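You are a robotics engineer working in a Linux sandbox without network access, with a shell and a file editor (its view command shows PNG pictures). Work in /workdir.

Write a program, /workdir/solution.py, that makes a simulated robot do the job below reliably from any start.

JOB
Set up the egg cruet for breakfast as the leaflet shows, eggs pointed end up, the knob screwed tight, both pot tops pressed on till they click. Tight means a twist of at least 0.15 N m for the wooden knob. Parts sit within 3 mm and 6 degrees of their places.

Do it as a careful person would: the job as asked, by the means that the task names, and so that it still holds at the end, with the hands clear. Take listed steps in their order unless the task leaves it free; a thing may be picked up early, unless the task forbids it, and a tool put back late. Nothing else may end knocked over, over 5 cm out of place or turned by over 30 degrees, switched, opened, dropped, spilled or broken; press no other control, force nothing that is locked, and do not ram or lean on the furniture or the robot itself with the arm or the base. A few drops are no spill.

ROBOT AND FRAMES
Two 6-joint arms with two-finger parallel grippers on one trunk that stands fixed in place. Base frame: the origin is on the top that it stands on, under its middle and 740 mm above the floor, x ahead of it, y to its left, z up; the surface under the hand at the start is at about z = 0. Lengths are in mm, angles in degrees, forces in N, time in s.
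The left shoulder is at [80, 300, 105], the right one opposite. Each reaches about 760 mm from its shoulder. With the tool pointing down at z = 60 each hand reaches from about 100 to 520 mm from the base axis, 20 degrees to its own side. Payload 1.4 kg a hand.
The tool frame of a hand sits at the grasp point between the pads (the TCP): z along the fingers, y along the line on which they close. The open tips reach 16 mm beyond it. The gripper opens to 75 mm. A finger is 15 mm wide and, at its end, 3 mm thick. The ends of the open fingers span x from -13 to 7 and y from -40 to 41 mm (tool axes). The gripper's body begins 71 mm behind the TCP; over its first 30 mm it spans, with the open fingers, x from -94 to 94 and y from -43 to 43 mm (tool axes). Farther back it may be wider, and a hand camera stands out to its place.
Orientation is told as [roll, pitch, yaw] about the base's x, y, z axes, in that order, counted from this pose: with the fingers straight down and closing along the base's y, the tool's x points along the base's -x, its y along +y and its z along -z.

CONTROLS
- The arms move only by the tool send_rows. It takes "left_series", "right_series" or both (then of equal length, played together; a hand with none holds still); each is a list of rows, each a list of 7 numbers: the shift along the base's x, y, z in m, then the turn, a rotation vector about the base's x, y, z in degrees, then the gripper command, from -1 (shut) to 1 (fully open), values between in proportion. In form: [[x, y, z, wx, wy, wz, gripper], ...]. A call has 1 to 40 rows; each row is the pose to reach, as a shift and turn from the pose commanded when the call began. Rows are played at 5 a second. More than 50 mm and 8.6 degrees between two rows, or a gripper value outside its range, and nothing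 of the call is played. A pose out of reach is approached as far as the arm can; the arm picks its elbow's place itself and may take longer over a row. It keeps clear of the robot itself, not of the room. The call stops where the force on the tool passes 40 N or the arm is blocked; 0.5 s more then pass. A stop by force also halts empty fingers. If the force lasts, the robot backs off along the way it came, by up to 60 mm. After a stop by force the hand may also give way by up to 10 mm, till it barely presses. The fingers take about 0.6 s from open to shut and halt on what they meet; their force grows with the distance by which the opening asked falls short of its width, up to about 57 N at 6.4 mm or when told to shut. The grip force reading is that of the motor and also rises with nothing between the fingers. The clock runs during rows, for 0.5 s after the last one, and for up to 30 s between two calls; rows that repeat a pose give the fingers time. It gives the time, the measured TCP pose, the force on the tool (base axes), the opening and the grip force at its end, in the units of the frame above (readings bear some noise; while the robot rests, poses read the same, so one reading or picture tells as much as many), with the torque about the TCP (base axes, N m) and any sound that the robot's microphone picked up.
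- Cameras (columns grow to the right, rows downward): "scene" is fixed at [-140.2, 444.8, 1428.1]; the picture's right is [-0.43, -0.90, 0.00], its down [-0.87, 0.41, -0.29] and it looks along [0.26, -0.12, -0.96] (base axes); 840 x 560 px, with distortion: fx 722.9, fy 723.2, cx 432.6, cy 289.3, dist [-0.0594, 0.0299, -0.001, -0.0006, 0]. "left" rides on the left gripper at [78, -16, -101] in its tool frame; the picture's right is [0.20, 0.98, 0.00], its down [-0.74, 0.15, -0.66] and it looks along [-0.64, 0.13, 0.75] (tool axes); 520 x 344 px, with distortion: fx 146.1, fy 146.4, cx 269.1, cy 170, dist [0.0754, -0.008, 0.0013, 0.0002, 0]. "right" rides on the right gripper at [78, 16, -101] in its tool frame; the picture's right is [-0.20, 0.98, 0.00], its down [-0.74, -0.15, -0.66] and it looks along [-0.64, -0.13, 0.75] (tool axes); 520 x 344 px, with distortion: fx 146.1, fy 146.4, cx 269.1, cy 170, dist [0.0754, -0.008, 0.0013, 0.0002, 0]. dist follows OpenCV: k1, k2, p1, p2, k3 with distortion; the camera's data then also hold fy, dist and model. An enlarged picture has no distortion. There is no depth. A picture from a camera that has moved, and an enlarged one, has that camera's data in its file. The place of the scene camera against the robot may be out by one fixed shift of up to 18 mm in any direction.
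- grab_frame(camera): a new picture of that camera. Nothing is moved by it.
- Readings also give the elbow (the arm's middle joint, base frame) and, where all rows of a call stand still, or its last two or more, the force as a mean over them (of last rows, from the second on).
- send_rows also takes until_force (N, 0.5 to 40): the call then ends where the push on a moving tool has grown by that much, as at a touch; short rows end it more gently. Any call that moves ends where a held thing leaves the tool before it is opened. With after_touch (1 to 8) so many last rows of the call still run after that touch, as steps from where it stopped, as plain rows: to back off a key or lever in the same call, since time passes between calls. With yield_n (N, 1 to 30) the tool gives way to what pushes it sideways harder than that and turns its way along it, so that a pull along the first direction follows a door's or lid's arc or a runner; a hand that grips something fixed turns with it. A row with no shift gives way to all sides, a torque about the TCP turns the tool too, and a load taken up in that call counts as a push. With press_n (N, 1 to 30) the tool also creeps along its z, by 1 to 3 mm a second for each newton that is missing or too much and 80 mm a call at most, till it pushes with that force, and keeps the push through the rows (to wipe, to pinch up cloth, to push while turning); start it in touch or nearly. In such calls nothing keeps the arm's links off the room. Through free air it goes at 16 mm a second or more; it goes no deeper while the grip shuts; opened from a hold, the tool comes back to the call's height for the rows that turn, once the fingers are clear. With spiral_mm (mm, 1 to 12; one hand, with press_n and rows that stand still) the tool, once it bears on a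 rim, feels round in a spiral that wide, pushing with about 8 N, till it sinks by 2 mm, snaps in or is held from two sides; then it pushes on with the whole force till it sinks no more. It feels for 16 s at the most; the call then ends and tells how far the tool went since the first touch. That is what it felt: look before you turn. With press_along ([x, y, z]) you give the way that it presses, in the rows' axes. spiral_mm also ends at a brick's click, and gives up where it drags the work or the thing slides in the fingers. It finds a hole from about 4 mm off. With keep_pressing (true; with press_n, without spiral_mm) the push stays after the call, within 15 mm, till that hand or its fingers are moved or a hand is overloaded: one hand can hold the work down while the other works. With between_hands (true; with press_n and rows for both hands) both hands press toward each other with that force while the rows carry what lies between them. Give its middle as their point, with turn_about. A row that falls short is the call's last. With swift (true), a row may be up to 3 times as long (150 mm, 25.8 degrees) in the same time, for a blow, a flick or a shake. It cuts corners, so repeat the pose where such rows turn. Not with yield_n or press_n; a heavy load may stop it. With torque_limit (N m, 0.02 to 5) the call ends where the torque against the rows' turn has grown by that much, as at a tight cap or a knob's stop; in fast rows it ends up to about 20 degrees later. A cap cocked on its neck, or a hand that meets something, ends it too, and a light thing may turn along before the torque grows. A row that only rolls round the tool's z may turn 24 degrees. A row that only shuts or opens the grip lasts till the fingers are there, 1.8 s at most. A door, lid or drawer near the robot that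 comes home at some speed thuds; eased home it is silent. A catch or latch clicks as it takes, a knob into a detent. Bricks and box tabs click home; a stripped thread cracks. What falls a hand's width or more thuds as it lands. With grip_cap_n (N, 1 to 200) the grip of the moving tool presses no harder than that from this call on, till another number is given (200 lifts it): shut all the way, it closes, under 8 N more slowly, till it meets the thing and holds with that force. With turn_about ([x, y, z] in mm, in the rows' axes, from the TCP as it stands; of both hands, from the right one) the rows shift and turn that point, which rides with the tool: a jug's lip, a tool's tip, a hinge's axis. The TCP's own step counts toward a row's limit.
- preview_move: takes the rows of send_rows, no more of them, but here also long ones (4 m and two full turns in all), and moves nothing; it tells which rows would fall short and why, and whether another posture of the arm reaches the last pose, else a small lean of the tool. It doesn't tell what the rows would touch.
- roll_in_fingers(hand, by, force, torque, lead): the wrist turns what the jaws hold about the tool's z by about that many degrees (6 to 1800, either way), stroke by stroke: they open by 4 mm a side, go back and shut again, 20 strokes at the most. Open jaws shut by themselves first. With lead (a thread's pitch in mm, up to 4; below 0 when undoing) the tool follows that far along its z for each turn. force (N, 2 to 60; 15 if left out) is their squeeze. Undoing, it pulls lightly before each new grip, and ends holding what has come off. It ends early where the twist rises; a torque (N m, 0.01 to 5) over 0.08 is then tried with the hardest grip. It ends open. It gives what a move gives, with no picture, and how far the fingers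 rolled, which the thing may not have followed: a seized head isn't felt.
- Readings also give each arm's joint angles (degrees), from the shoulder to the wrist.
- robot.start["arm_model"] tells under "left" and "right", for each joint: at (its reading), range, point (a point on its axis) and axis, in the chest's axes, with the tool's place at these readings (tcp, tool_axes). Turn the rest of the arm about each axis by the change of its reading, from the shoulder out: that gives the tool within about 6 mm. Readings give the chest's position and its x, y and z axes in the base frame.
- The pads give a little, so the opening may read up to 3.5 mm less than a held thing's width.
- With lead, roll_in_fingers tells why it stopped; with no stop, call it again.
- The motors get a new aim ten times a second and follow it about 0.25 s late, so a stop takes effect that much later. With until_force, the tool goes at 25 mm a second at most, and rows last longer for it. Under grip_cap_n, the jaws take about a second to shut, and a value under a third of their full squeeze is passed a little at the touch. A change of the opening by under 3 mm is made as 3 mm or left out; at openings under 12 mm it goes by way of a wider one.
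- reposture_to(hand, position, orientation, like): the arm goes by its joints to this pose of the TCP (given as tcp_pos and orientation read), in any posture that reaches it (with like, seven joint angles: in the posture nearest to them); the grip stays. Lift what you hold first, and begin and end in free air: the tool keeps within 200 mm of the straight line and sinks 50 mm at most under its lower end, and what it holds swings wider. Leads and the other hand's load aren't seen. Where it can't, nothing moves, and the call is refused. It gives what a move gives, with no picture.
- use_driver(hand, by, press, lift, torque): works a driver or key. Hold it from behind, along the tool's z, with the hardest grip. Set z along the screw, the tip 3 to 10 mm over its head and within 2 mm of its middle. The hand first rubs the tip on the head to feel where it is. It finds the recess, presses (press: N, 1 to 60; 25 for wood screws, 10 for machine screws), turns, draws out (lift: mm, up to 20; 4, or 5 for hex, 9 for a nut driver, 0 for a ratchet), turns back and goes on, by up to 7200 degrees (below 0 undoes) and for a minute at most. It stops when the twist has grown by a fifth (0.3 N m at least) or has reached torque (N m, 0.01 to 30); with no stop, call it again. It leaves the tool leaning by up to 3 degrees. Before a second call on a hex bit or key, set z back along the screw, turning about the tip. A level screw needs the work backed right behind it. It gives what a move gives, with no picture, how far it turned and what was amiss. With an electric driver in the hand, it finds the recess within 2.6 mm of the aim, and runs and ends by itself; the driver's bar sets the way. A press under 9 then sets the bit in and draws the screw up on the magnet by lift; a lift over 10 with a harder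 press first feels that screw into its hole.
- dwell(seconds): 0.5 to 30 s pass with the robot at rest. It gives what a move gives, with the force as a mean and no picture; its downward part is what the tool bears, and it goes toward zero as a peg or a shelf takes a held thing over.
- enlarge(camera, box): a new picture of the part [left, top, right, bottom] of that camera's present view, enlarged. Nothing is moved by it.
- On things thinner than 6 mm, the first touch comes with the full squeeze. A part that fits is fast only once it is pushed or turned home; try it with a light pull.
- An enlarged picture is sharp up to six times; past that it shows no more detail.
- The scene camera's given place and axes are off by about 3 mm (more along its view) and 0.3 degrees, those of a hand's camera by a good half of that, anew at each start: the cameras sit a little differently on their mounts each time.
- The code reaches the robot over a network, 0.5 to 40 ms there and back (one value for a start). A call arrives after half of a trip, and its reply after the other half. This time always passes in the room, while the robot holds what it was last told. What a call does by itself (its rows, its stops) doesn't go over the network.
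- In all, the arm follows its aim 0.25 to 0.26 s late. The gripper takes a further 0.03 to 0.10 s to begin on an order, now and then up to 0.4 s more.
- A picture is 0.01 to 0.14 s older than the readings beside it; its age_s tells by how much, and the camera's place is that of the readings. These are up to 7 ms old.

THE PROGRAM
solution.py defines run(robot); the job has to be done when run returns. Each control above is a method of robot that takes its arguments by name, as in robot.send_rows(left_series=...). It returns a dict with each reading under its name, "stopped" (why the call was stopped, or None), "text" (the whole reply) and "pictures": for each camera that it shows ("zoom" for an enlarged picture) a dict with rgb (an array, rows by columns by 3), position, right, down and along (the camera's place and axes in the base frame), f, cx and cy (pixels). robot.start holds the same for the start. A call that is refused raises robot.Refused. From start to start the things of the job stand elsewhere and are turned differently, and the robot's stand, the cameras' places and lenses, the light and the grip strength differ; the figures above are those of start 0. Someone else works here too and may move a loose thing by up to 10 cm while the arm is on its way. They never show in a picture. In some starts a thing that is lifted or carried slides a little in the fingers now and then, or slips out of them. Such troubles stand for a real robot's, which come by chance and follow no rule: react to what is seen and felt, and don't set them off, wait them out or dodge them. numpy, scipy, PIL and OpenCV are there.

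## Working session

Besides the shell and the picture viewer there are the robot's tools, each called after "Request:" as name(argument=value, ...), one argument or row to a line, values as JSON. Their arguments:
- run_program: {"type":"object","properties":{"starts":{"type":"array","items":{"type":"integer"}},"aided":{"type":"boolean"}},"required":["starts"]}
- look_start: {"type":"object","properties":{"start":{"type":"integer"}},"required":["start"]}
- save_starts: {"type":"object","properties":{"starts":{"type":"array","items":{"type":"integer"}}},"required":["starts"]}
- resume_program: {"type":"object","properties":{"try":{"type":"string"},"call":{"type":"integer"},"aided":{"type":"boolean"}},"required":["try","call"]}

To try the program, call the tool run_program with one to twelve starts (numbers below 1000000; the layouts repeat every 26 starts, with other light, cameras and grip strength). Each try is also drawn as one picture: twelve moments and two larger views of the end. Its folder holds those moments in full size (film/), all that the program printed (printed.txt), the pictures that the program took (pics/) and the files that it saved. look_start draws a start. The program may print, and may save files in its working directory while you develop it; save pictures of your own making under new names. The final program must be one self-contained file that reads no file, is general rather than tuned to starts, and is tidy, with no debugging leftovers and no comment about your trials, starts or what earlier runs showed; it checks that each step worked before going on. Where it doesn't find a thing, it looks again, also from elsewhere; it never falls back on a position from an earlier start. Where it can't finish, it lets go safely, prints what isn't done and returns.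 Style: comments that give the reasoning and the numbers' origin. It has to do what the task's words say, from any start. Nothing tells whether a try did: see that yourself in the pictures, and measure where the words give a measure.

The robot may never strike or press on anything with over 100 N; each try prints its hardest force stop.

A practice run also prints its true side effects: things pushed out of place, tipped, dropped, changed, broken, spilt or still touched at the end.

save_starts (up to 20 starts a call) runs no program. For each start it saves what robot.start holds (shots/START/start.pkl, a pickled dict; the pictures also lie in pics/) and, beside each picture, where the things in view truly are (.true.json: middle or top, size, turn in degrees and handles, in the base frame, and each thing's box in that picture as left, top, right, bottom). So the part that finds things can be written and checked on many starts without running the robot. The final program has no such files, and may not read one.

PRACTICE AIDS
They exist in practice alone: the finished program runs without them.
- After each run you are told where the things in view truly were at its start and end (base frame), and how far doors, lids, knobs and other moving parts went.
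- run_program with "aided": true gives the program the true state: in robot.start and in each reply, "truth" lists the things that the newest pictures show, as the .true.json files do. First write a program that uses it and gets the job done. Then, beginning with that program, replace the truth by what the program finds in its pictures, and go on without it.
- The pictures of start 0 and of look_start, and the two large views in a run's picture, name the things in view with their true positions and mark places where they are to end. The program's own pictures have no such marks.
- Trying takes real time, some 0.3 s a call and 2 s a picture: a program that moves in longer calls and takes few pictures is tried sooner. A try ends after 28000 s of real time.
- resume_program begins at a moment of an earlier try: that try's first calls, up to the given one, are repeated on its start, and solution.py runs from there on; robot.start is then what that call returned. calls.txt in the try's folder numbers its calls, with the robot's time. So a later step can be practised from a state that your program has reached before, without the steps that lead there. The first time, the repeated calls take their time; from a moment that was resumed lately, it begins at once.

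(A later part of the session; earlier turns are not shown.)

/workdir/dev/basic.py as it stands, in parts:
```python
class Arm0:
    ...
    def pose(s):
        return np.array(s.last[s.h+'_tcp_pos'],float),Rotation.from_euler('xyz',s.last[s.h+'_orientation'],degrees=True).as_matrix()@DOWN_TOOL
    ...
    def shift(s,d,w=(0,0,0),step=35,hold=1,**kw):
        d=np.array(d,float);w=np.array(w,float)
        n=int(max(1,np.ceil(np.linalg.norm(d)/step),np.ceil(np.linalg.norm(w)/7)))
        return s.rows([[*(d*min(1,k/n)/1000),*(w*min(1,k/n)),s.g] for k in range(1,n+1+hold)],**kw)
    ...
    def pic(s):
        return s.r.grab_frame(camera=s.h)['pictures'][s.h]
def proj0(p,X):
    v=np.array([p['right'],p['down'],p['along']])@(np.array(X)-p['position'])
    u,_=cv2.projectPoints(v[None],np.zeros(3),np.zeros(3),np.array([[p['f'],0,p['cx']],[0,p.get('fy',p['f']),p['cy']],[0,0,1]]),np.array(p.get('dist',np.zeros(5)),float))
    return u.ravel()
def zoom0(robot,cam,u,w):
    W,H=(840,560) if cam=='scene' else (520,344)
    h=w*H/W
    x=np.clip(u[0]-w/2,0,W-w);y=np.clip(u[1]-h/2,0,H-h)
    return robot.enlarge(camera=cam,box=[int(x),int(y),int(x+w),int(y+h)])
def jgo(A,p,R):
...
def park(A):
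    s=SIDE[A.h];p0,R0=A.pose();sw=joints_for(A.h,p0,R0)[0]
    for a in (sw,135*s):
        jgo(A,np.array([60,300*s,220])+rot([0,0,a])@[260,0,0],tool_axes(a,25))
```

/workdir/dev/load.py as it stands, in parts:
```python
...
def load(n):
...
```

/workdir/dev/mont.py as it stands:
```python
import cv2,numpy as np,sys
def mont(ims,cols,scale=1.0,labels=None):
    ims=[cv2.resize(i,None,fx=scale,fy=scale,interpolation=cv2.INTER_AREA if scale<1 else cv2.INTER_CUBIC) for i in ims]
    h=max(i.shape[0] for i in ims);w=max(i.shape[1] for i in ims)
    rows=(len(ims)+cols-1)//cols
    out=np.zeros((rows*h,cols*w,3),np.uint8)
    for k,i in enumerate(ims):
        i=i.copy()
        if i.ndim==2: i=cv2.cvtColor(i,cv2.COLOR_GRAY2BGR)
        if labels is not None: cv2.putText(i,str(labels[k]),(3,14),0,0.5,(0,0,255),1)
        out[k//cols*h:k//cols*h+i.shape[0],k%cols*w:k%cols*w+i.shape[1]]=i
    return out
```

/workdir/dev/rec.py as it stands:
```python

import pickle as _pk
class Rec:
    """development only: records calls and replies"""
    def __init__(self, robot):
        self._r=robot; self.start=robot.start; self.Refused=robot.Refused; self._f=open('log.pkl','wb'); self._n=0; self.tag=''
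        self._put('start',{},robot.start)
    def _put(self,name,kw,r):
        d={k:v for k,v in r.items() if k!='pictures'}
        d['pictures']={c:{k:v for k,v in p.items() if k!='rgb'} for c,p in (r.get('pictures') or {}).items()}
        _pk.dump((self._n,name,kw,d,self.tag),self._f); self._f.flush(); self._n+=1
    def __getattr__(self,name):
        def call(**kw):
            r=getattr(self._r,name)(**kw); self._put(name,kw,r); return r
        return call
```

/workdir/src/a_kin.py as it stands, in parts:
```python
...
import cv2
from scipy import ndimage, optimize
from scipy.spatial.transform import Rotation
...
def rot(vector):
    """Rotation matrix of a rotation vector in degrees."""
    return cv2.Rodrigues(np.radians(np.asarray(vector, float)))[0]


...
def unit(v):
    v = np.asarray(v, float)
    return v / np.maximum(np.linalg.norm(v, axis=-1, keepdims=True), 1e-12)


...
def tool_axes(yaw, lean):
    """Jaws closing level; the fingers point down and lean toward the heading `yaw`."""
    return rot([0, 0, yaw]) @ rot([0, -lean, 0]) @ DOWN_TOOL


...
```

View /workdir/dev/v/a.png

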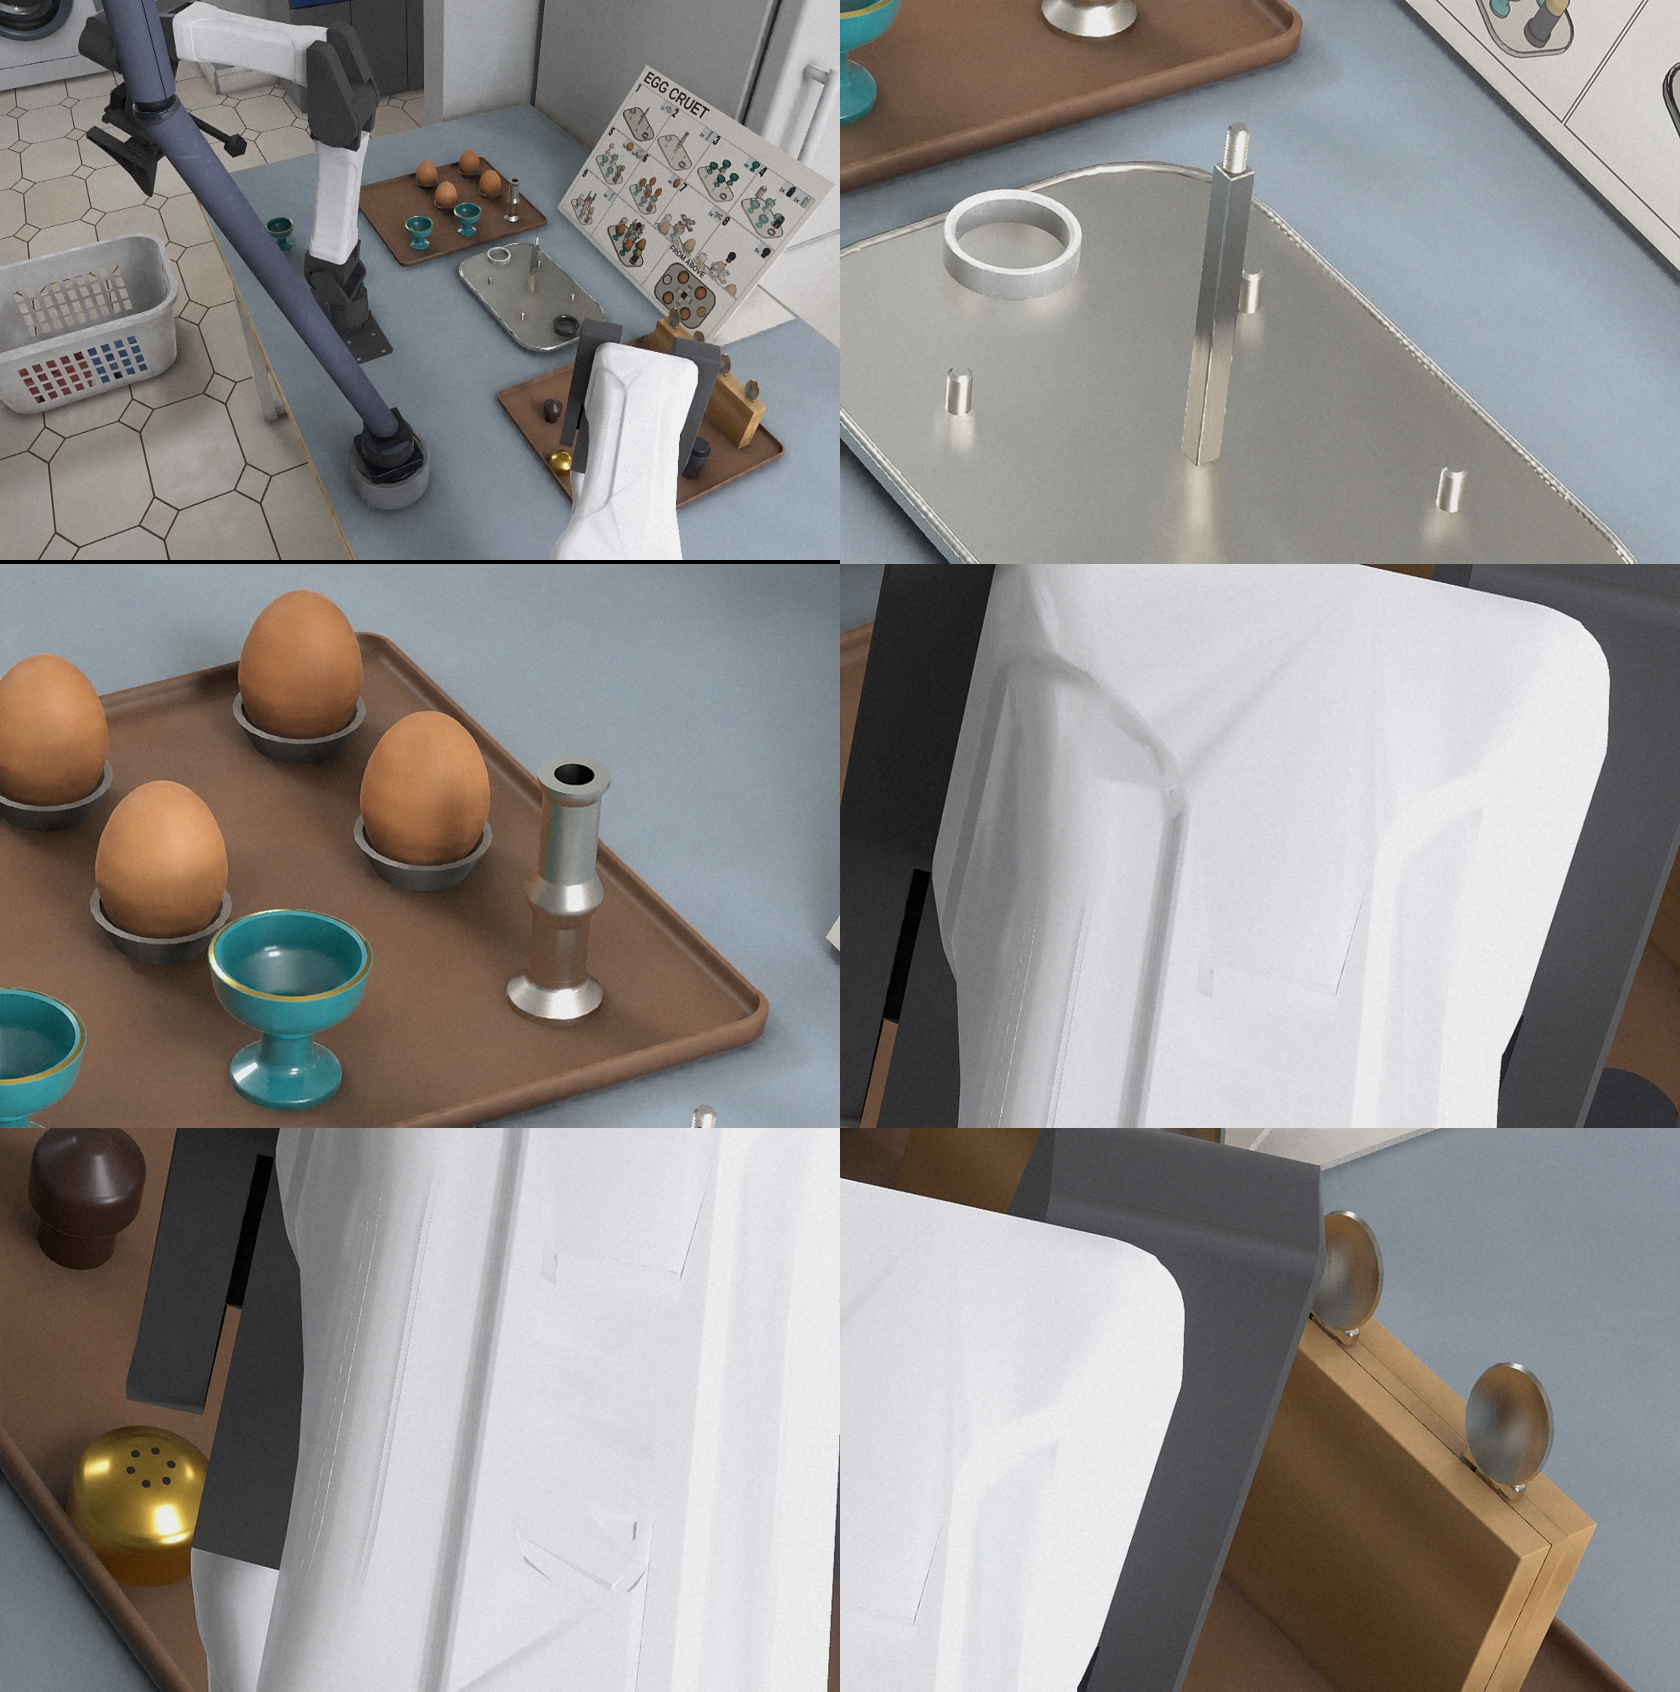

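```bash
cd /workdir; cat > dev/e3.py <<'E'

def run(robot):
    robot=Rec(robot)
    L=Arm0(robot,'left');R=Arm0(robot,'right')
    park(L);park(R)
    sc=robot.grab_frame(camera='scene')['pictures']['scene'];off=np.array([8,-12,0])
    for X,w in [([332,21,30],200),([335,310,20],300),([335,-280,20],300),([570,20,110],400),([250,-290,10],140),([345,-280,30],140),([440,-270,60],140),([385,250,40],140)]:
        zoom0(robot,'scene',proj0(sc,X+off),w)
    def look(A,p,y,l,targets):
        A.go(p,tool_axes(y,l));pic=A.pic()
        for X,w in targets: zoom0(robot,A.h,proj0(pic,X),w)
    jgo(R,[300,-300,200],tool_axes(0,25))
    kn,go,si=[240,-225,22],[245,-298,14],[245,-364,14];ga,sa,pe=[335,-205,13],[350,-298,31],[350,-364,31]
    look(R,[225,-260,70],0,25,[(kn,110),(go,110),(si,130)])
    look(R,[225,-330,55],0,35,[(go,110),(si,110),(sa,100),(pe,100)])
    look(R,[190,-225,50],0,38,[(kn,110),(ga,110)])
    R.go([200,-240,120],tool_axes(0,35))
    look(R,[315,-330,95],0,38,[(sa,150),(pe,150),([440,-300,70],170)])
    look(R,[320,-200,85],15,20,[(ga,150),(ga,110)])
    look(R,[335,-205,80],60,5,[(ga,150)])
    R.go([335,-205,150],tool_axes(20,25))
    look(R,[405,-248,125],0,38,[([440,-248,92],100)])
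    R.go([405,-248,160],tool_axes(0,25))
    look(R,[440,-230,150],75,25,[([440,-198,92],100)])
    look(R,[340,-90,90],60,25,[([337,-79,10],130),([286,-30,10],100),([332,21,60],170)])
    look(R,[320,-20,135],60,42,[([332,21,112],100),([332,21,40],230)])
    R.go([260,-100,200],tool_axes(45,30));R.go([260,-260,200],tool_axes(0,30))
    jgo(L,[300,300,200],tool_axes(0,25))
    co,cu,eg=[433,232,45],[244,221,27],[334,311,32]
    look(L,[200,221,75],-15,35,[(cu,140)])
    L.go([200,221,120],tool_axes(0,35))
    look(L,[300,300,100],0,40,[(eg,140),([338,226,27],150)])
    look(L,[395,240,100],-10,42,[(co,170),([433,232,70],100),([433,232,20],100)])
    L.go([350,200,140],tool_axes(-40,25))
    look(L,[320,125,85],-50,15,[([327,121,10],130),([281,66,10],100)])
    look(L,[265,85,60],-45,35,[([281,66,10],100),([332,21,50],250)])
    L.go([250,120,170],tool_axes(-45,25))
    robot.tag='grip'
    L.go([200,130,170],tool_axes(-90,30))
    for y,l,g in [(0,20,1),(85,30,1),(85,30,-1),(45,20,-1),(0,20,-1)]:
        R.g=g;R.go([200,-70,130],tool_axes(y,l));R.shift([0,0,0],hold=3);pic=L.pic();R.pic()
        zoom0(robot,'left',proj0(pic,[200,-70,160]),150)
        zoom0(robot,'right',[260,165],110)
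        zoom0(robot,'scene',proj0(sc,[190,-90,180]),200)
E
cat src/a_kin.py dev/rec.py dev/basic.py dev/e3.py > solution.py
cat > src/b_vision.py <<'E'


class Solid:
    """An (r, z) outline swept round the z axis, round a rectangle (`core`), or with mitred corners.

    The outline runs anticlockwise: out along the bottom, up the side, in along the top.
    """

    def __init__(self, outline, core=(0.0, 0.0), mitred=False, at=(0, 0, 0), axes=np.eye(3), crease=40.0):
        self.outline = np.array(outline, float)
        self.core, self.mitred = np.array(core, float), mitred
        self.at, self.inverse = np.array(at, float), np.linalg.inv(axes)
        corners = np.array([[1, 1], [-1, 1], [-1, -1], [1, -1]], float)
        if mitred:
            centres, spokes = corners * self.core, corners
        else:
            quarter = np.linspace(0, np.pi / 2, 18, endpoint=bool(self.core.any()))
            angles = np.concatenate([quarter + k * np.pi / 2 for k in range(4)])
            centres, spokes = np.repeat(corners * self.core, 18, axis=0), np.c_[np.cos(angles), np.sin(angles)]
        r, z = self.outline.T
        xy = centres + r[:, None, None] * spokes
        mesh = np.dstack([xy, np.repeat(z[:, None], len(spokes), 1)]) @ np.transpose(axes) + self.at
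        dr, dz = (np.roll(self.outline, -1, 0) - self.outline).T
        out = unit(spokes + np.roll(spokes, -1, 0))
        normal = unit(np.dstack([dz[:, None, None] * out, np.repeat(-dr[:, None], len(out), 1)]) @ self.inverse)
        ring = np.repeat((r > 0)[:, None], len(out), 1)
        meridian = ring | np.roll(ring, -1, 0)
        a = np.r_[mesh[ring], mesh[meridian]]
        b = np.r_[np.roll(mesh, -1, 1)[ring], np.roll(mesh, -1, 0)[meridian]]
        n1 = np.r_[normal[ring], normal[meridian]]
        n2 = np.r_[np.roll(normal, 1, 0)[ring], np.roll(normal, 1, 1)[meridian]]
        bend = np.degrees(np.arccos(np.clip((n1 * n2).sum(1), -1, 1)))
        pieces = np.ceil(np.linalg.norm(b - a, axis=1) / 9.7).astype(int) * (bend > 0.01)
        i = np.repeat(np.arange(len(a)), pieces)
        self.step = (b - a)[i] / pieces[i, None]
        self.start = a[i] + self.step * (np.arange(len(i)) - np.repeat(np.cumsum(pieces) - pieces, pieces))[:, None]
        self.n1, self.n2, self.sharp = n1[i], n2[i], bend[i] > crease
        self.low, self.high = mesh.min((0, 1)), mesh.max((0, 1))
        self.table = None

    def edges(self, eye):
        """Indices of the edge pieces that are outline or a visible crease from `eye`."""
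        sight = eye - self.start
        front1, front2 = (sight * self.n1).sum(1) > 0, (sight * self.n2).sum(1) > 0
        return np.flatnonzero((front1 != front2) | (self.sharp & front1))

    def distance(self, points):
        """Signed distance, read from a table over (r, z) with 0.2 mm cells."""
        if self.table is None:
            self.z0 = self.outline[:, 1].min() - 4.0
            size = ((self.outline.max(0) + 4.0 - [0, self.z0]) * 5).astype(int)
            mask = np.zeros(size[::-1], np.uint8)
            cv2.fillPoly(mask, [np.round((self.outline - [0, self.z0]) * 5).astype(np.int32)], 1)
            self.table = (ndimage.distance_transform_edt(1 - mask) - np.maximum(ndimage.distance_transform_edt(mask) - 1, 0)) / 5
        p = (points - self.at) @ self.inverse.T
        x, y = np.maximum(np.abs(p[..., 0]) - self.core[0], 0), np.maximum(np.abs(p[..., 1]) - self.core[1], 0)
        r, z = (np.maximum(x, y) if self.mitred else np.hypot(x, y)) * 5, (p[..., 2] - self.z0) * 5
        ri, zi = np.minimum(r, self.table.shape[1] - 1), np.clip(z, 0, self.table.shape[0] - 1)
        return self.table[(zi + 0.5).astype(int), (ri + 0.5).astype(int)] + np.hypot(r - ri, z - zi) / 5


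def box(half_x, half_y, z0, z1, **more):
    r = min(half_x, half_y)
    return Solid([(0, z0), (r, z0), (r, z1), (0, z1)], (half_x - r, half_y - r), True, **more)


def blocked(solid, points, eye, margin):
    """Which sight lines from `points` to `eye` pass through the solid, grown by `margin`."""
    ray = eye - points
    ray[ray == 0] = 1e-9
    grow = max(margin, 0.0)
    t1, t2 = (solid.low - grow - points) / ray, (solid.high + grow - points) / ray
    enter, leave = np.maximum(np.minimum(t1, t2).max(1), 0), np.minimum(np.maximum(t1, t2).min(1), 1)
    hit = leave > enter
    if hit.any():
        t = enter[hit, None] + (leave - enter)[hit, None] * np.linspace(0.02, 0.98, 28)
        hit[hit] = solid.distance(points[hit, None] + t[..., None] * ray[hit, None]).min(1) < margin
    return hit


class Thing:
    """Solids with a pose. `doubt` is how far that may be off: x, y, z in mm, then the turns in degrees."""

    def __init__(self, kind, p=(0, 0, 0), R=np.eye(3), doubt=(0.0,) * 6, solids=None, margin=-0.3):
        self.kind, self.p, self.R = kind, np.array(p, float), np.array(R, float)
        self.doubt, self.margin = np.array(doubt, float), margin
        self.solids = solids or SHAPES[kind]
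        self.parent = None
        self.score, self.count = 0.0, 0

    def local(self, points):
        return (points - self.p) @ self.R

    def world(self, points):
        return np.asarray(points, float) @ self.R.T + self.p

    @property
    def yaw(self):
        return np.degrees(np.arctan2(self.R[1, 0], self.R[0, 0]))

    def hides(self, points, eye):
        points, eye = self.local(points), self.local(eye)
        return np.any([blocked(s, points, eye, self.margin) for s in self.solids], axis=0)

    def distance(self, points):
        points = self.local(points)
        return np.min([s.distance(points) for s in self.solids], axis=0)


class Picture:
    """One image and its lens. `camera` is the pose, shared by pictures taken from one place."""

    def __init__(self, data, camera):
        self.rgb, self.camera = np.asarray(data["rgb"]), camera
        self.f = np.array([data["f"], data.get("fy", data["f"])], float)
        self.centre = np.array([data["cx"], data["cy"]], float) - PIXEL_ORIGIN
        self.dist = np.array(data.get("dist", np.zeros(5)), float)
        self.size = np.array(self.rgb.shape[1::-1])
        # A root makes edges in dark and bright parts count alike; colour counts extra, as shine hardly alters it.
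        r, g, b = cv2.split(np.sqrt(cv2.GaussianBlur(self.rgb.astype(np.float32), (0, 0), 0.8) + 12.0) * 22.0)
        self.image = cv2.merge([(r + g + b) / 3, 1.1 * (r - g), 0.6 * (r + g - 2 * b)])

    def project(self, points):
        p = self.camera.local(points)
        depth = np.maximum(p[..., 2], 1.0)
        x, y = p[..., 0] / depth, p[..., 1] / depth
        k1, k2, p1, p2, k3 = self.dist
        # The lens polynomial folds back beyond the picture's corners.
        r2 = np.minimum(x * x + y * y, 0.3 * ((self.size / self.f) ** 2).sum())
        gain = 1 + r2 * (k1 + r2 * (k2 + r2 * k3)) + np.clip(2 * p1 * y + 2 * p2 * x, -0.05, 0.05)
        return np.stack([x * gain + p2 * r2, y * gain + p1 * r2], -1) * self.f + self.centre

    def holds(self, pixels, border=3):
        return ((pixels > border) & (pixels < self.size - 1 - border)).all(-1)

    def sample(self, pixels, image=None):
        maps = np.clip(pixels, -9, 3000).astype(np.float32)
        return cv2.remap(self.image if image is None else image, maps, None, cv2.INTER_LINEAR, borderMode=cv2.BORDER_REPLICATE)

    def outline(self, thing, spacing):
        """Points every `spacing` pixels on the thing's edges, with their directions, in its own frame."""
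        eye = thing.local(self.camera.p)
        chosen = [s.edges(eye) for s in thing.solids]
        start = np.concatenate([s.start[i] for s, i in zip(thing.solids, chosen)])
        step = np.concatenate([s.step[i] for s, i in zip(thing.solids, chosen)])
        a, b = self.project(thing.world(start)), self.project(thing.world(start + step))
        length = np.linalg.norm(b - a, axis=1) * (self.holds(a, -25) & self.holds(b, -25))
        end = np.cumsum(length)
        marks = np.arange(spacing / 2, end[-1], spacing)
        i = np.searchsorted(end, marks)
        self.picked = (chosen, i, 1 - (end[i] - marks) / length[i])  #DEV
        return start[i] + step[i] * (1 - (end[i] - marks) / length[i])[:, None], unit(step[i])


class Edges:
    """The visible model edges of some things in one picture."""

    def __init__(self, picture, things, screens, spacing=4.0):
        self.picture, self.things = picture, things
        parts = [picture.outline(t, spacing) for t in things]
        owner = np.concatenate([np.full(len(p), k) for k, (p, _) in enumerate(parts)])
        local = np.concatenate([p for p, _ in parts])
        world = np.concatenate([t.world(p) for t, (p, _) in zip(things, parts)])
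        along = np.concatenate([d @ t.R.T for t, (_, d) in zip(things, parts)])
        pixels = picture.project(world)
        seen = picture.holds(pixels)
        for screen in dict.fromkeys(list(things) + list(screens)):
            if seen.any():
                seen[seen] = ~screen.hides(world[seen], picture.camera.p)
        self.seen = seen
        self.owner, self.local, self.pixels = owner[seen], local[seen], pixels[seen]
        self.along = unit(picture.project(world[seen] + 0.2 * along[seen]) - self.pixels)
        self.across = self.along[:, ::-1] * [1, -1]

    def world(self):
        R, p = np.array([t.R for t in self.things]), np.array([t.p for t in self.things])
        return np.einsum("nij,nj->ni", R[self.owner], self.local) + p[self.owner]

    def measure(self, reach):
        """For each point the clearest picture edges within `reach` pixels that run the same way."""
        steps = np.arange(-reach - 1.5, reach + 1.6, 0.5)
        line = self.pixels[:, None] + steps[:, None] * self.across[:, None]
        strips = [self.picture.sample(line + k * self.along[:, None]) for k in (-1.5, 0.0, 1.5)]
        mean = sum(strips) / 3
        slope = np.linalg.norm(mean[:, 2:] - mean[:, :-2], axis=2)
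        skew = np.linalg.norm(strips[2] - strips[0], axis=2)[:, 1:-1] / 3
        before, here, after = slope[:, :-2], slope[:, 1:-1], slope[:, 2:]
        clear = here ** 2 / (here ** 2 + 3.0 ** 2) * np.exp(-(skew[:, 1:-1] / (0.45 * here + 0.5)) ** 2)
        clear *= (here >= before) & (here > after)
        place = steps[2:-2] + 0.25 * (after - before) / np.maximum(2 * here - before - after, 1e-6)
        best = np.argsort(-clear, axis=1)[:, :5]
        self.clear, self.place = np.take_along_axis(clear, best, 1), np.take_along_axis(place, best, 1)
        self.place[self.clear == 0] = 0.0


def fit(pictures, things, screens=(), blur=(3.0, 1.5, 0.8)):
    """Moves cameras and things, each within its doubt, till the model's edges lie on the pictures'.

    `blur` is how many pixels off an edge may lie, round by round. Returns the share of edges that were found.
    """
    cameras = list(dict.fromkeys(p.camera for p in pictures))
    bodies = list(dict.fromkeys(list(things) + cameras + [t.parent for t in things if t.parent]))
    spread = linalg.block_diag(*[np.diag(b.doubt) if b.doubt.ndim == 1 else b.doubt for b in bodies])
    spread = spread[:, spread.any(0)]
    state = np.zeros(spread.shape[1])
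    for width in blur:
        sets = [e for e in (Edges(p, things, screens) for p in pictures) if len(e.owner)]
        for edges in sets:
            edges.measure(np.ceil(2.5 * width + 1))
        for _ in range(5):
            H, g = np.eye(len(state)), -state
            found, count = np.zeros(len(things)), np.zeros(len(things))
            for edges in sets:
                picture, points = edges.picture, edges.world()
                pixels = picture.project(points)
                pull = np.stack([((picture.project(points + 0.1 * d) - pixels) * edges.across).sum(1) * 10 for d in np.eye(3)], 1)
                miss = edges.place - ((pixels - edges.pixels) * edges.across).sum(1)[:, None]
                # The shapes are known to about 0.12 mm, which counts where a pixel is smaller than that.
                variance = width ** 2 + (0.12 * np.linalg.norm(pull, axis=1)) ** 2
                match = edges.clear * np.exp(-0.5 * miss ** 2 / variance[:, None])
                weight = match.sum(1) / (match.sum(1) + 0.25)
                miss = (match ** 2 * miss).sum(1) / np.maximum((match ** 2).sum(1), 1e-12)
                J = np.zeros((len(points), 6 * len(bodies)))
                for k, body in enumerate(bodies):
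                    sign = np.array([body in (t, t.parent) for t in things])[edges.owner] - float(body is picture.camera)
                    rows = sign != 0
                    J[rows, 6 * k:6 * k + 6] = sign[rows, None] * np.c_[pull[rows], np.radians(np.cross(points[rows] - body.p, pull[rows]))]
                J = J @ spread
                number = np.bincount(edges.owner, minlength=len(things))
                found += np.bincount(edges.owner, match.max(1), len(things))
                count += number
                # Neighbouring points err together, so a long outline doesn't count in proportion.
                weight /= variance * np.sqrt(1 + number[edges.owner] / 40)
                H, g = H + J.T @ (J * weight[:, None]), g + J.T @ (weight * miss)
            change = np.linalg.solve(H, g)
            state = state + change
            for body, move in zip(bodies, (spread @ change).reshape(-1, 6)):
                turn, origin = rot(move[3:]), body.p.copy()
                for rider in [body] + [t for t in things if t.parent is body]:
                    rider.p, rider.R = origin + move[:3] + turn @ (rider.p - origin), turn @ rider.R
    covariance = spread @ np.linalg.solve(H, spread.T)
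    for k, body in enumerate(bodies):
        body.covariance = covariance[6 * k:6 * k + 6, 6 * k:6 * k + 6]
    for thing, hits, number in zip(things, found, count):
        thing.score, thing.count = hits / max(number, 1), number
    return found.sum() / max(count.sum(), 1)
E
sed -i 's/from scipy import ndimage, optimize/from scipy import linalg, ndimage, optimize/' src/a_kin.py
```

```text
(no output)
```

Request:
run_program(
  starts=[16],
  aided=true,
)

```text
start 16: the program ran to its end; ended at 85 s after 121 calls; force stops 0; side effects: none; picture: runs/007_start16/film.png
truly, at the start (base frame, mm): cruet base middle [332.0, 21.0, 63.0], turned -87.0 degrees; column middle [433.0, 232.0, 45.0], turned -87.0 degrees; teal egg cup middle [234.0, 405.0, 27.0], turned 40.0 degrees; boiled egg middle [329.0, 396.0, 32.0], turned -87.0 degrees; teal egg cup middle [238.0, 321.0, 27.0], turned 4.0 degrees; boiled egg middle [334.0, 311.0, 32.0], turned -87.0 degrees; teal egg cup middle [244.0, 221.0, 27.0], turned -87.0 degrees; boiled egg middle [424.0, 401.0, 32.0], turned -87.0 degrees; teal egg cup middle [338.0, 226.0, 27.0], turned -87.0 degrees; boiled egg middle [428.0, 317.0, 32.0], turned -87.0 degrees; salt pot middle [350.0, -298.0, 31.0], turned -90.0 degrees; pepper pot middle [350.0, -364.0, 31.0], turned -90.0 degrees; spoon gallery middle [335.0, -205.0, 13.0], turned -78.0 degrees; egg spoon middle [440.0, -198.0, 61.0], turned -90.0 degrees; egg spoon middle [440.0, -248.0, 61.0], turned -90.0 degrees; egg spoon middle [440.0, -298.0, 61.0], turned -90.0 degrees
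truly, at the end (base frame, mm): cruet base middle [332.0, 21.0, 63.0], turned -87.0 degrees; column middle [433.0, 232.0, 45.0], turned -87.0 degrees; teal egg cup middle [234.0, 405.0, 27.0], turned 40.0 degrees; boiled egg middle [329.0, 396.0, 32.0], turned -87.0 degrees; boiled egg middle [334.0, 311.0, 32.0], turned -87.0 degrees; teal egg cup middle [244.0, 221.0, 27.0], turned -87.0 degrees; boiled egg middle [424.0, 401.0, 32.0], turned -87.0 degrees; teal egg cup middle [338.0, 226.0, 27.0], turned -87.0 degrees; boiled egg middle [428.0, 317.0, 32.0], turned -87.0 degrees; salt pot middle [350.0, -298.0, 31.0], turned -90.0 degrees; pepper pot middle [350.0, -364.0, 31.0], turned -90.0 degrees; spoon gallery middle [335.0, -205.0, 13.0], turned -78.0 degrees; egg spoon middle [440.0, -198.0, 61.0], turned -90.0 degrees; egg spoon middle [440.0, -248.0, 61.0], turned -90.0 degrees; egg spoon middle [440.0, -298.0, 61.0], turned -90.0 degrees; egg spoon middle [440.0, -348.0, 61.0], turned -90.0 degrees
```

```bash
cd /workdir; rm -f dev/v/[ab].png; python3 - <<'E'
import sys; sys.path.insert(0,'dev')
from load import *
L,P=load(7);ks=[k for k in P if not isinstance(k,str)]
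print([(k,P[k]['cam'][0]+('z' if 'dist' not in P[k] else '')) for k in ks])
T={}
for k in ks:
    for t in P[k]['reply']['truth']:
        T[t['name']]=t
print([t for n,t in T.items() if 'top' in n or 'knob' in n],list(T))
z=[k for k in ks if P[k]['cam']!='scene' and 'dist' not in P[k] and P[k]['tag']=='']
cv2.imwrite('dev/v/a.png',mont([P[k]['rgb'][::-1,::-1,::-1] for k in z],5,0.72,z))
E
```

```text
[(7, 's'), (8, 'sz'), (9, 'sz'), (10, 'sz'), (11, 'sz'), (12, 'sz'), (13, 'sz'), (14, 'sz'), (15, 'sz'), (19, 'r'), (20, 'rz'), (21, 'rz'), (22, 'rz'), (24, 'r'), (25, 'rz'), (26, 'rz'), (27, 'rz'), (28, 'rz'), (30, 'r'), (31, 'rz'), (32, 'rz'), (36, 'r'), (37, 'rz'), (38, 'rz'), (39, 'rz'), (41, 'r'), (42, 'rz'), (43, 'rz'), (45, 'r'), (46, 'rz'), (50, 'r'), (51, 'rz'), (55, 'r'), (56, 'rz'), (58, 'r'), (59, 'rz'), (60, 'rz'), (61, 'rz'), (63, 'r'), (64, 'rz'), (65, 'rz'), (72, 'l'), (73, 'lz'), (76, 'l'), (77, 'lz'), (78, 'lz'), (81, 'l'), (82, 'lz'), (83, 'lz'), (84, 'lz'), (87, 'l'), (88, 'lz'), (89, 'lz'), (91, 'l'), (92, 'lz'), (93, 'lz'), (100, 'l'), (101, 'r'), (102, 'lz'), (103, 'rz'), (104, 'sz'), (107, 'l'), (108, 'r'), (110, 'lz'), (111, 'rz'), (112, 'sz'), (115, 'l'), (116, 'r'), (117, 'lz'), (118, 'rz'), (119, 'sz'), (123, 'l'), (124, 'r'), (125, 'lz'), (126, 'rz'), (127, 'sz'), (130, 'l'), (131, 'r'), (132, 'lz'), (133, 'rz'), (134, 'sz')]
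[] ['cruet base', 'column', 'teal egg cup', 'boiled egg', 'salt pot', 'pepper pot', 'spoon gallery', 'egg spoon']
```

View /workdir/dev/v/a.png

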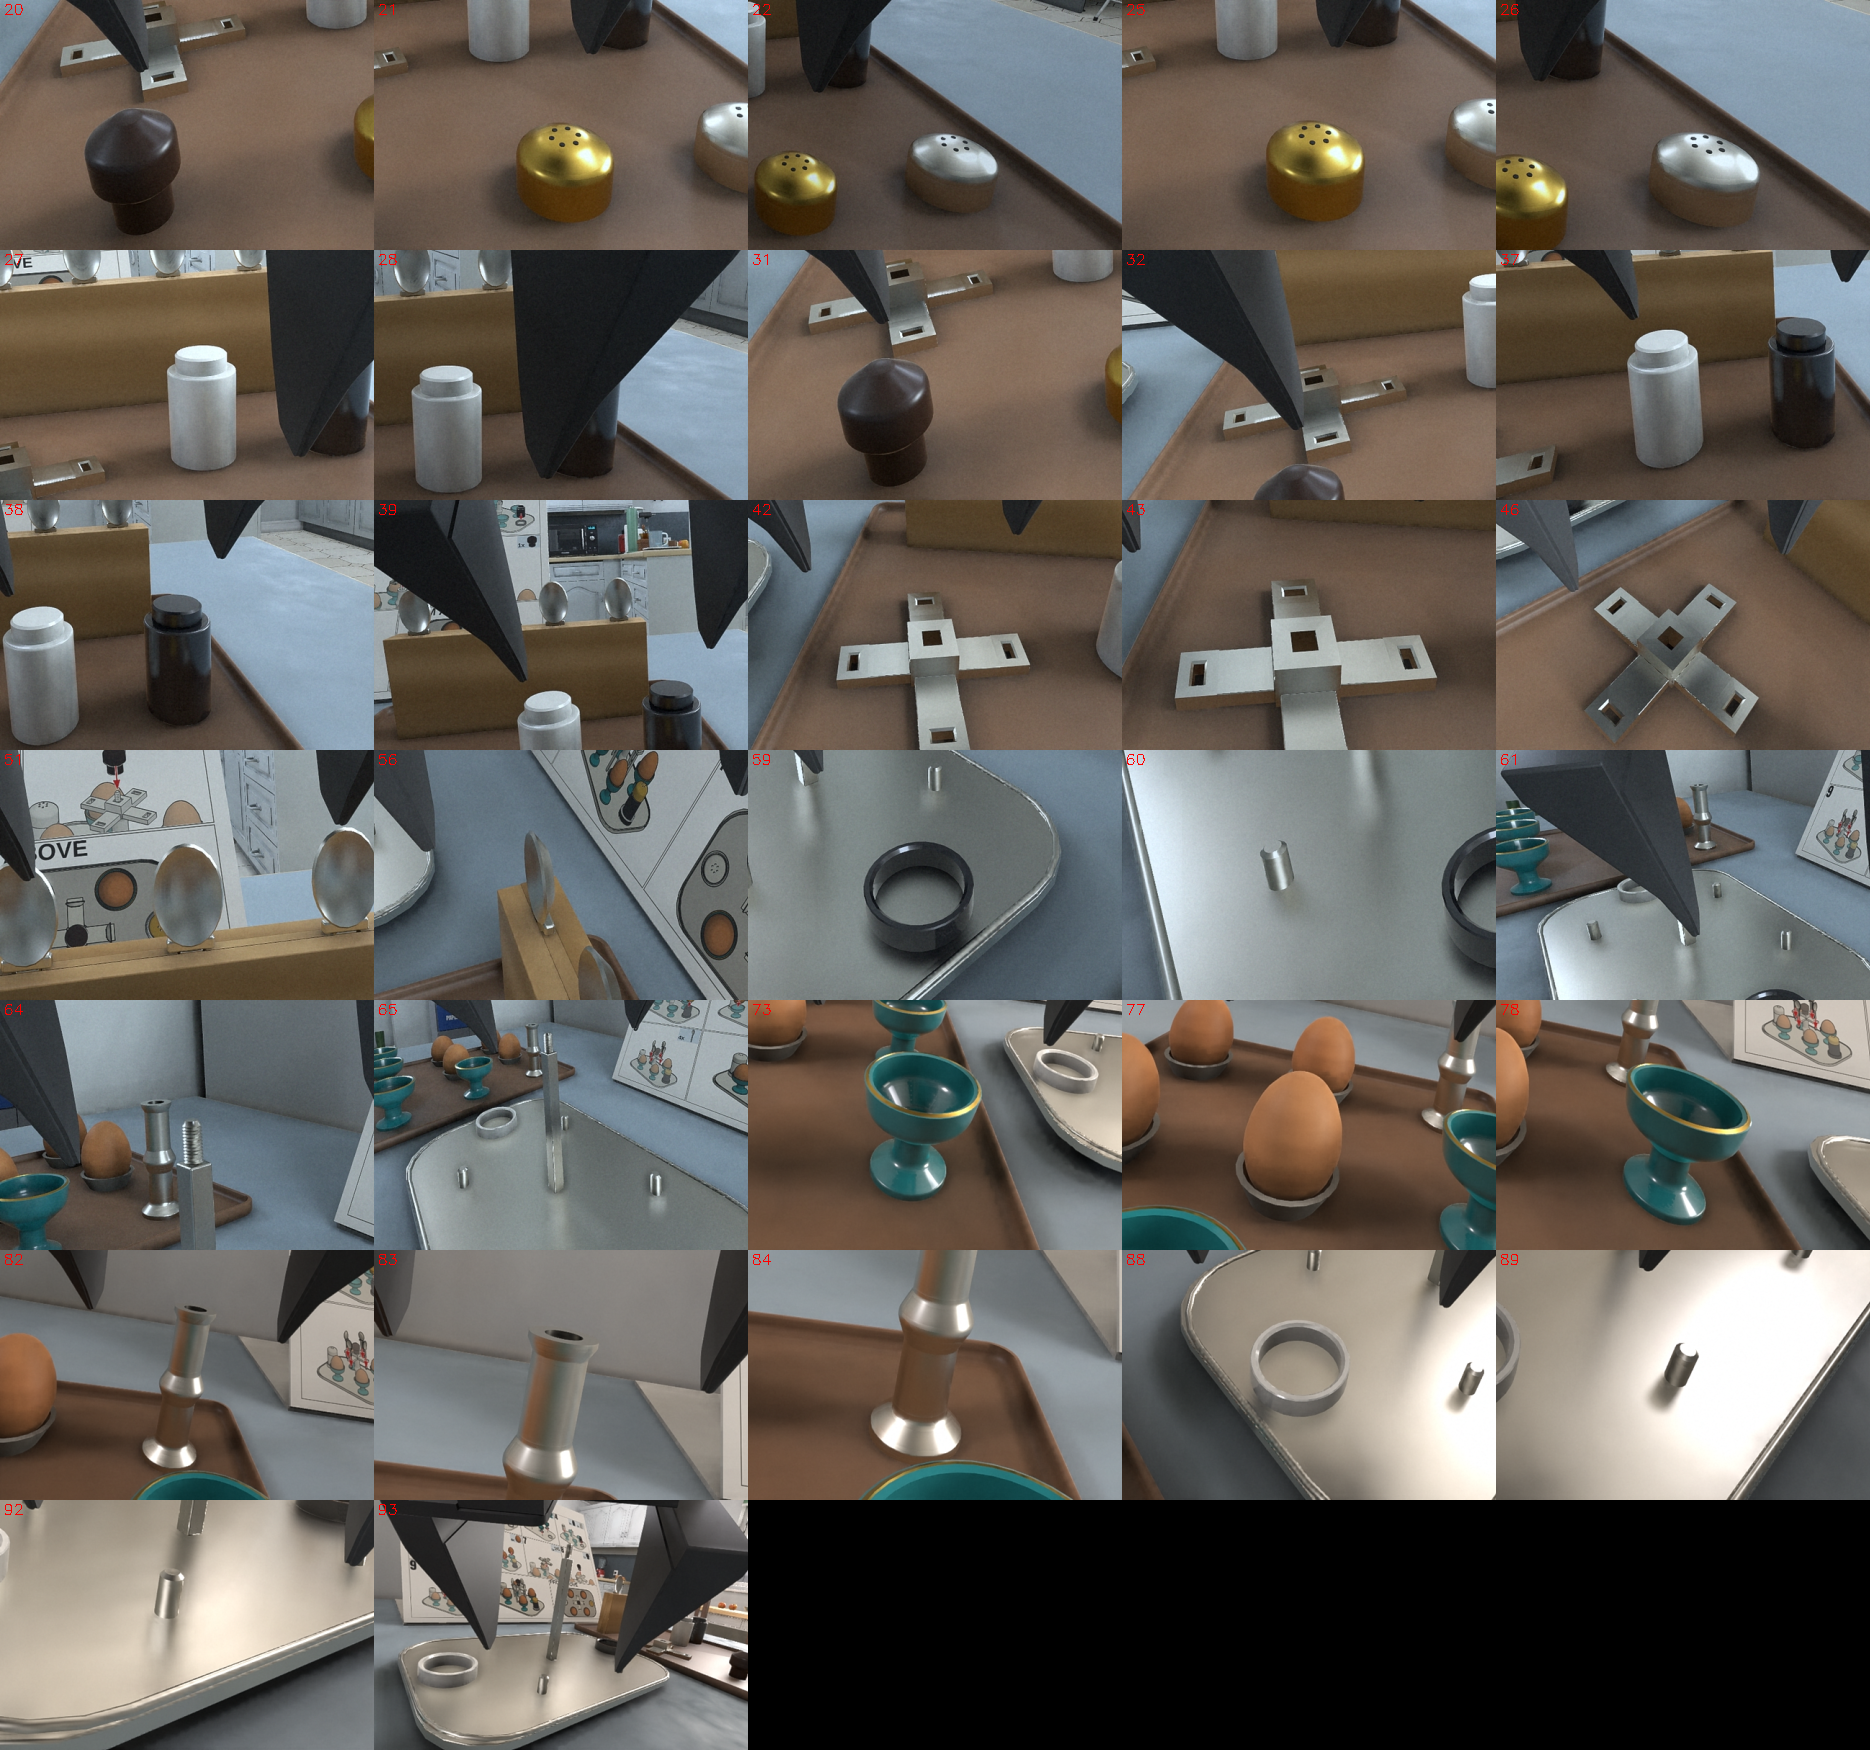

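```bash
cd /workdir; rm -f dev/v/[ab].png; python3 - <<'E'
import sys; sys.path.insert(0,'dev')
from load import *
L,P=load(7)
g=lambda im:(255*(im/255.)**0.6).astype(np.uint8)
z=[102,132,110,117,133,131]
a=mont([g(P[k]['rgb'][::-1,::-1,::-1]) for k in z],3,1,z)
cv2.imwrite('dev/v/a.png',a)
E
```

```text
(no output)
```

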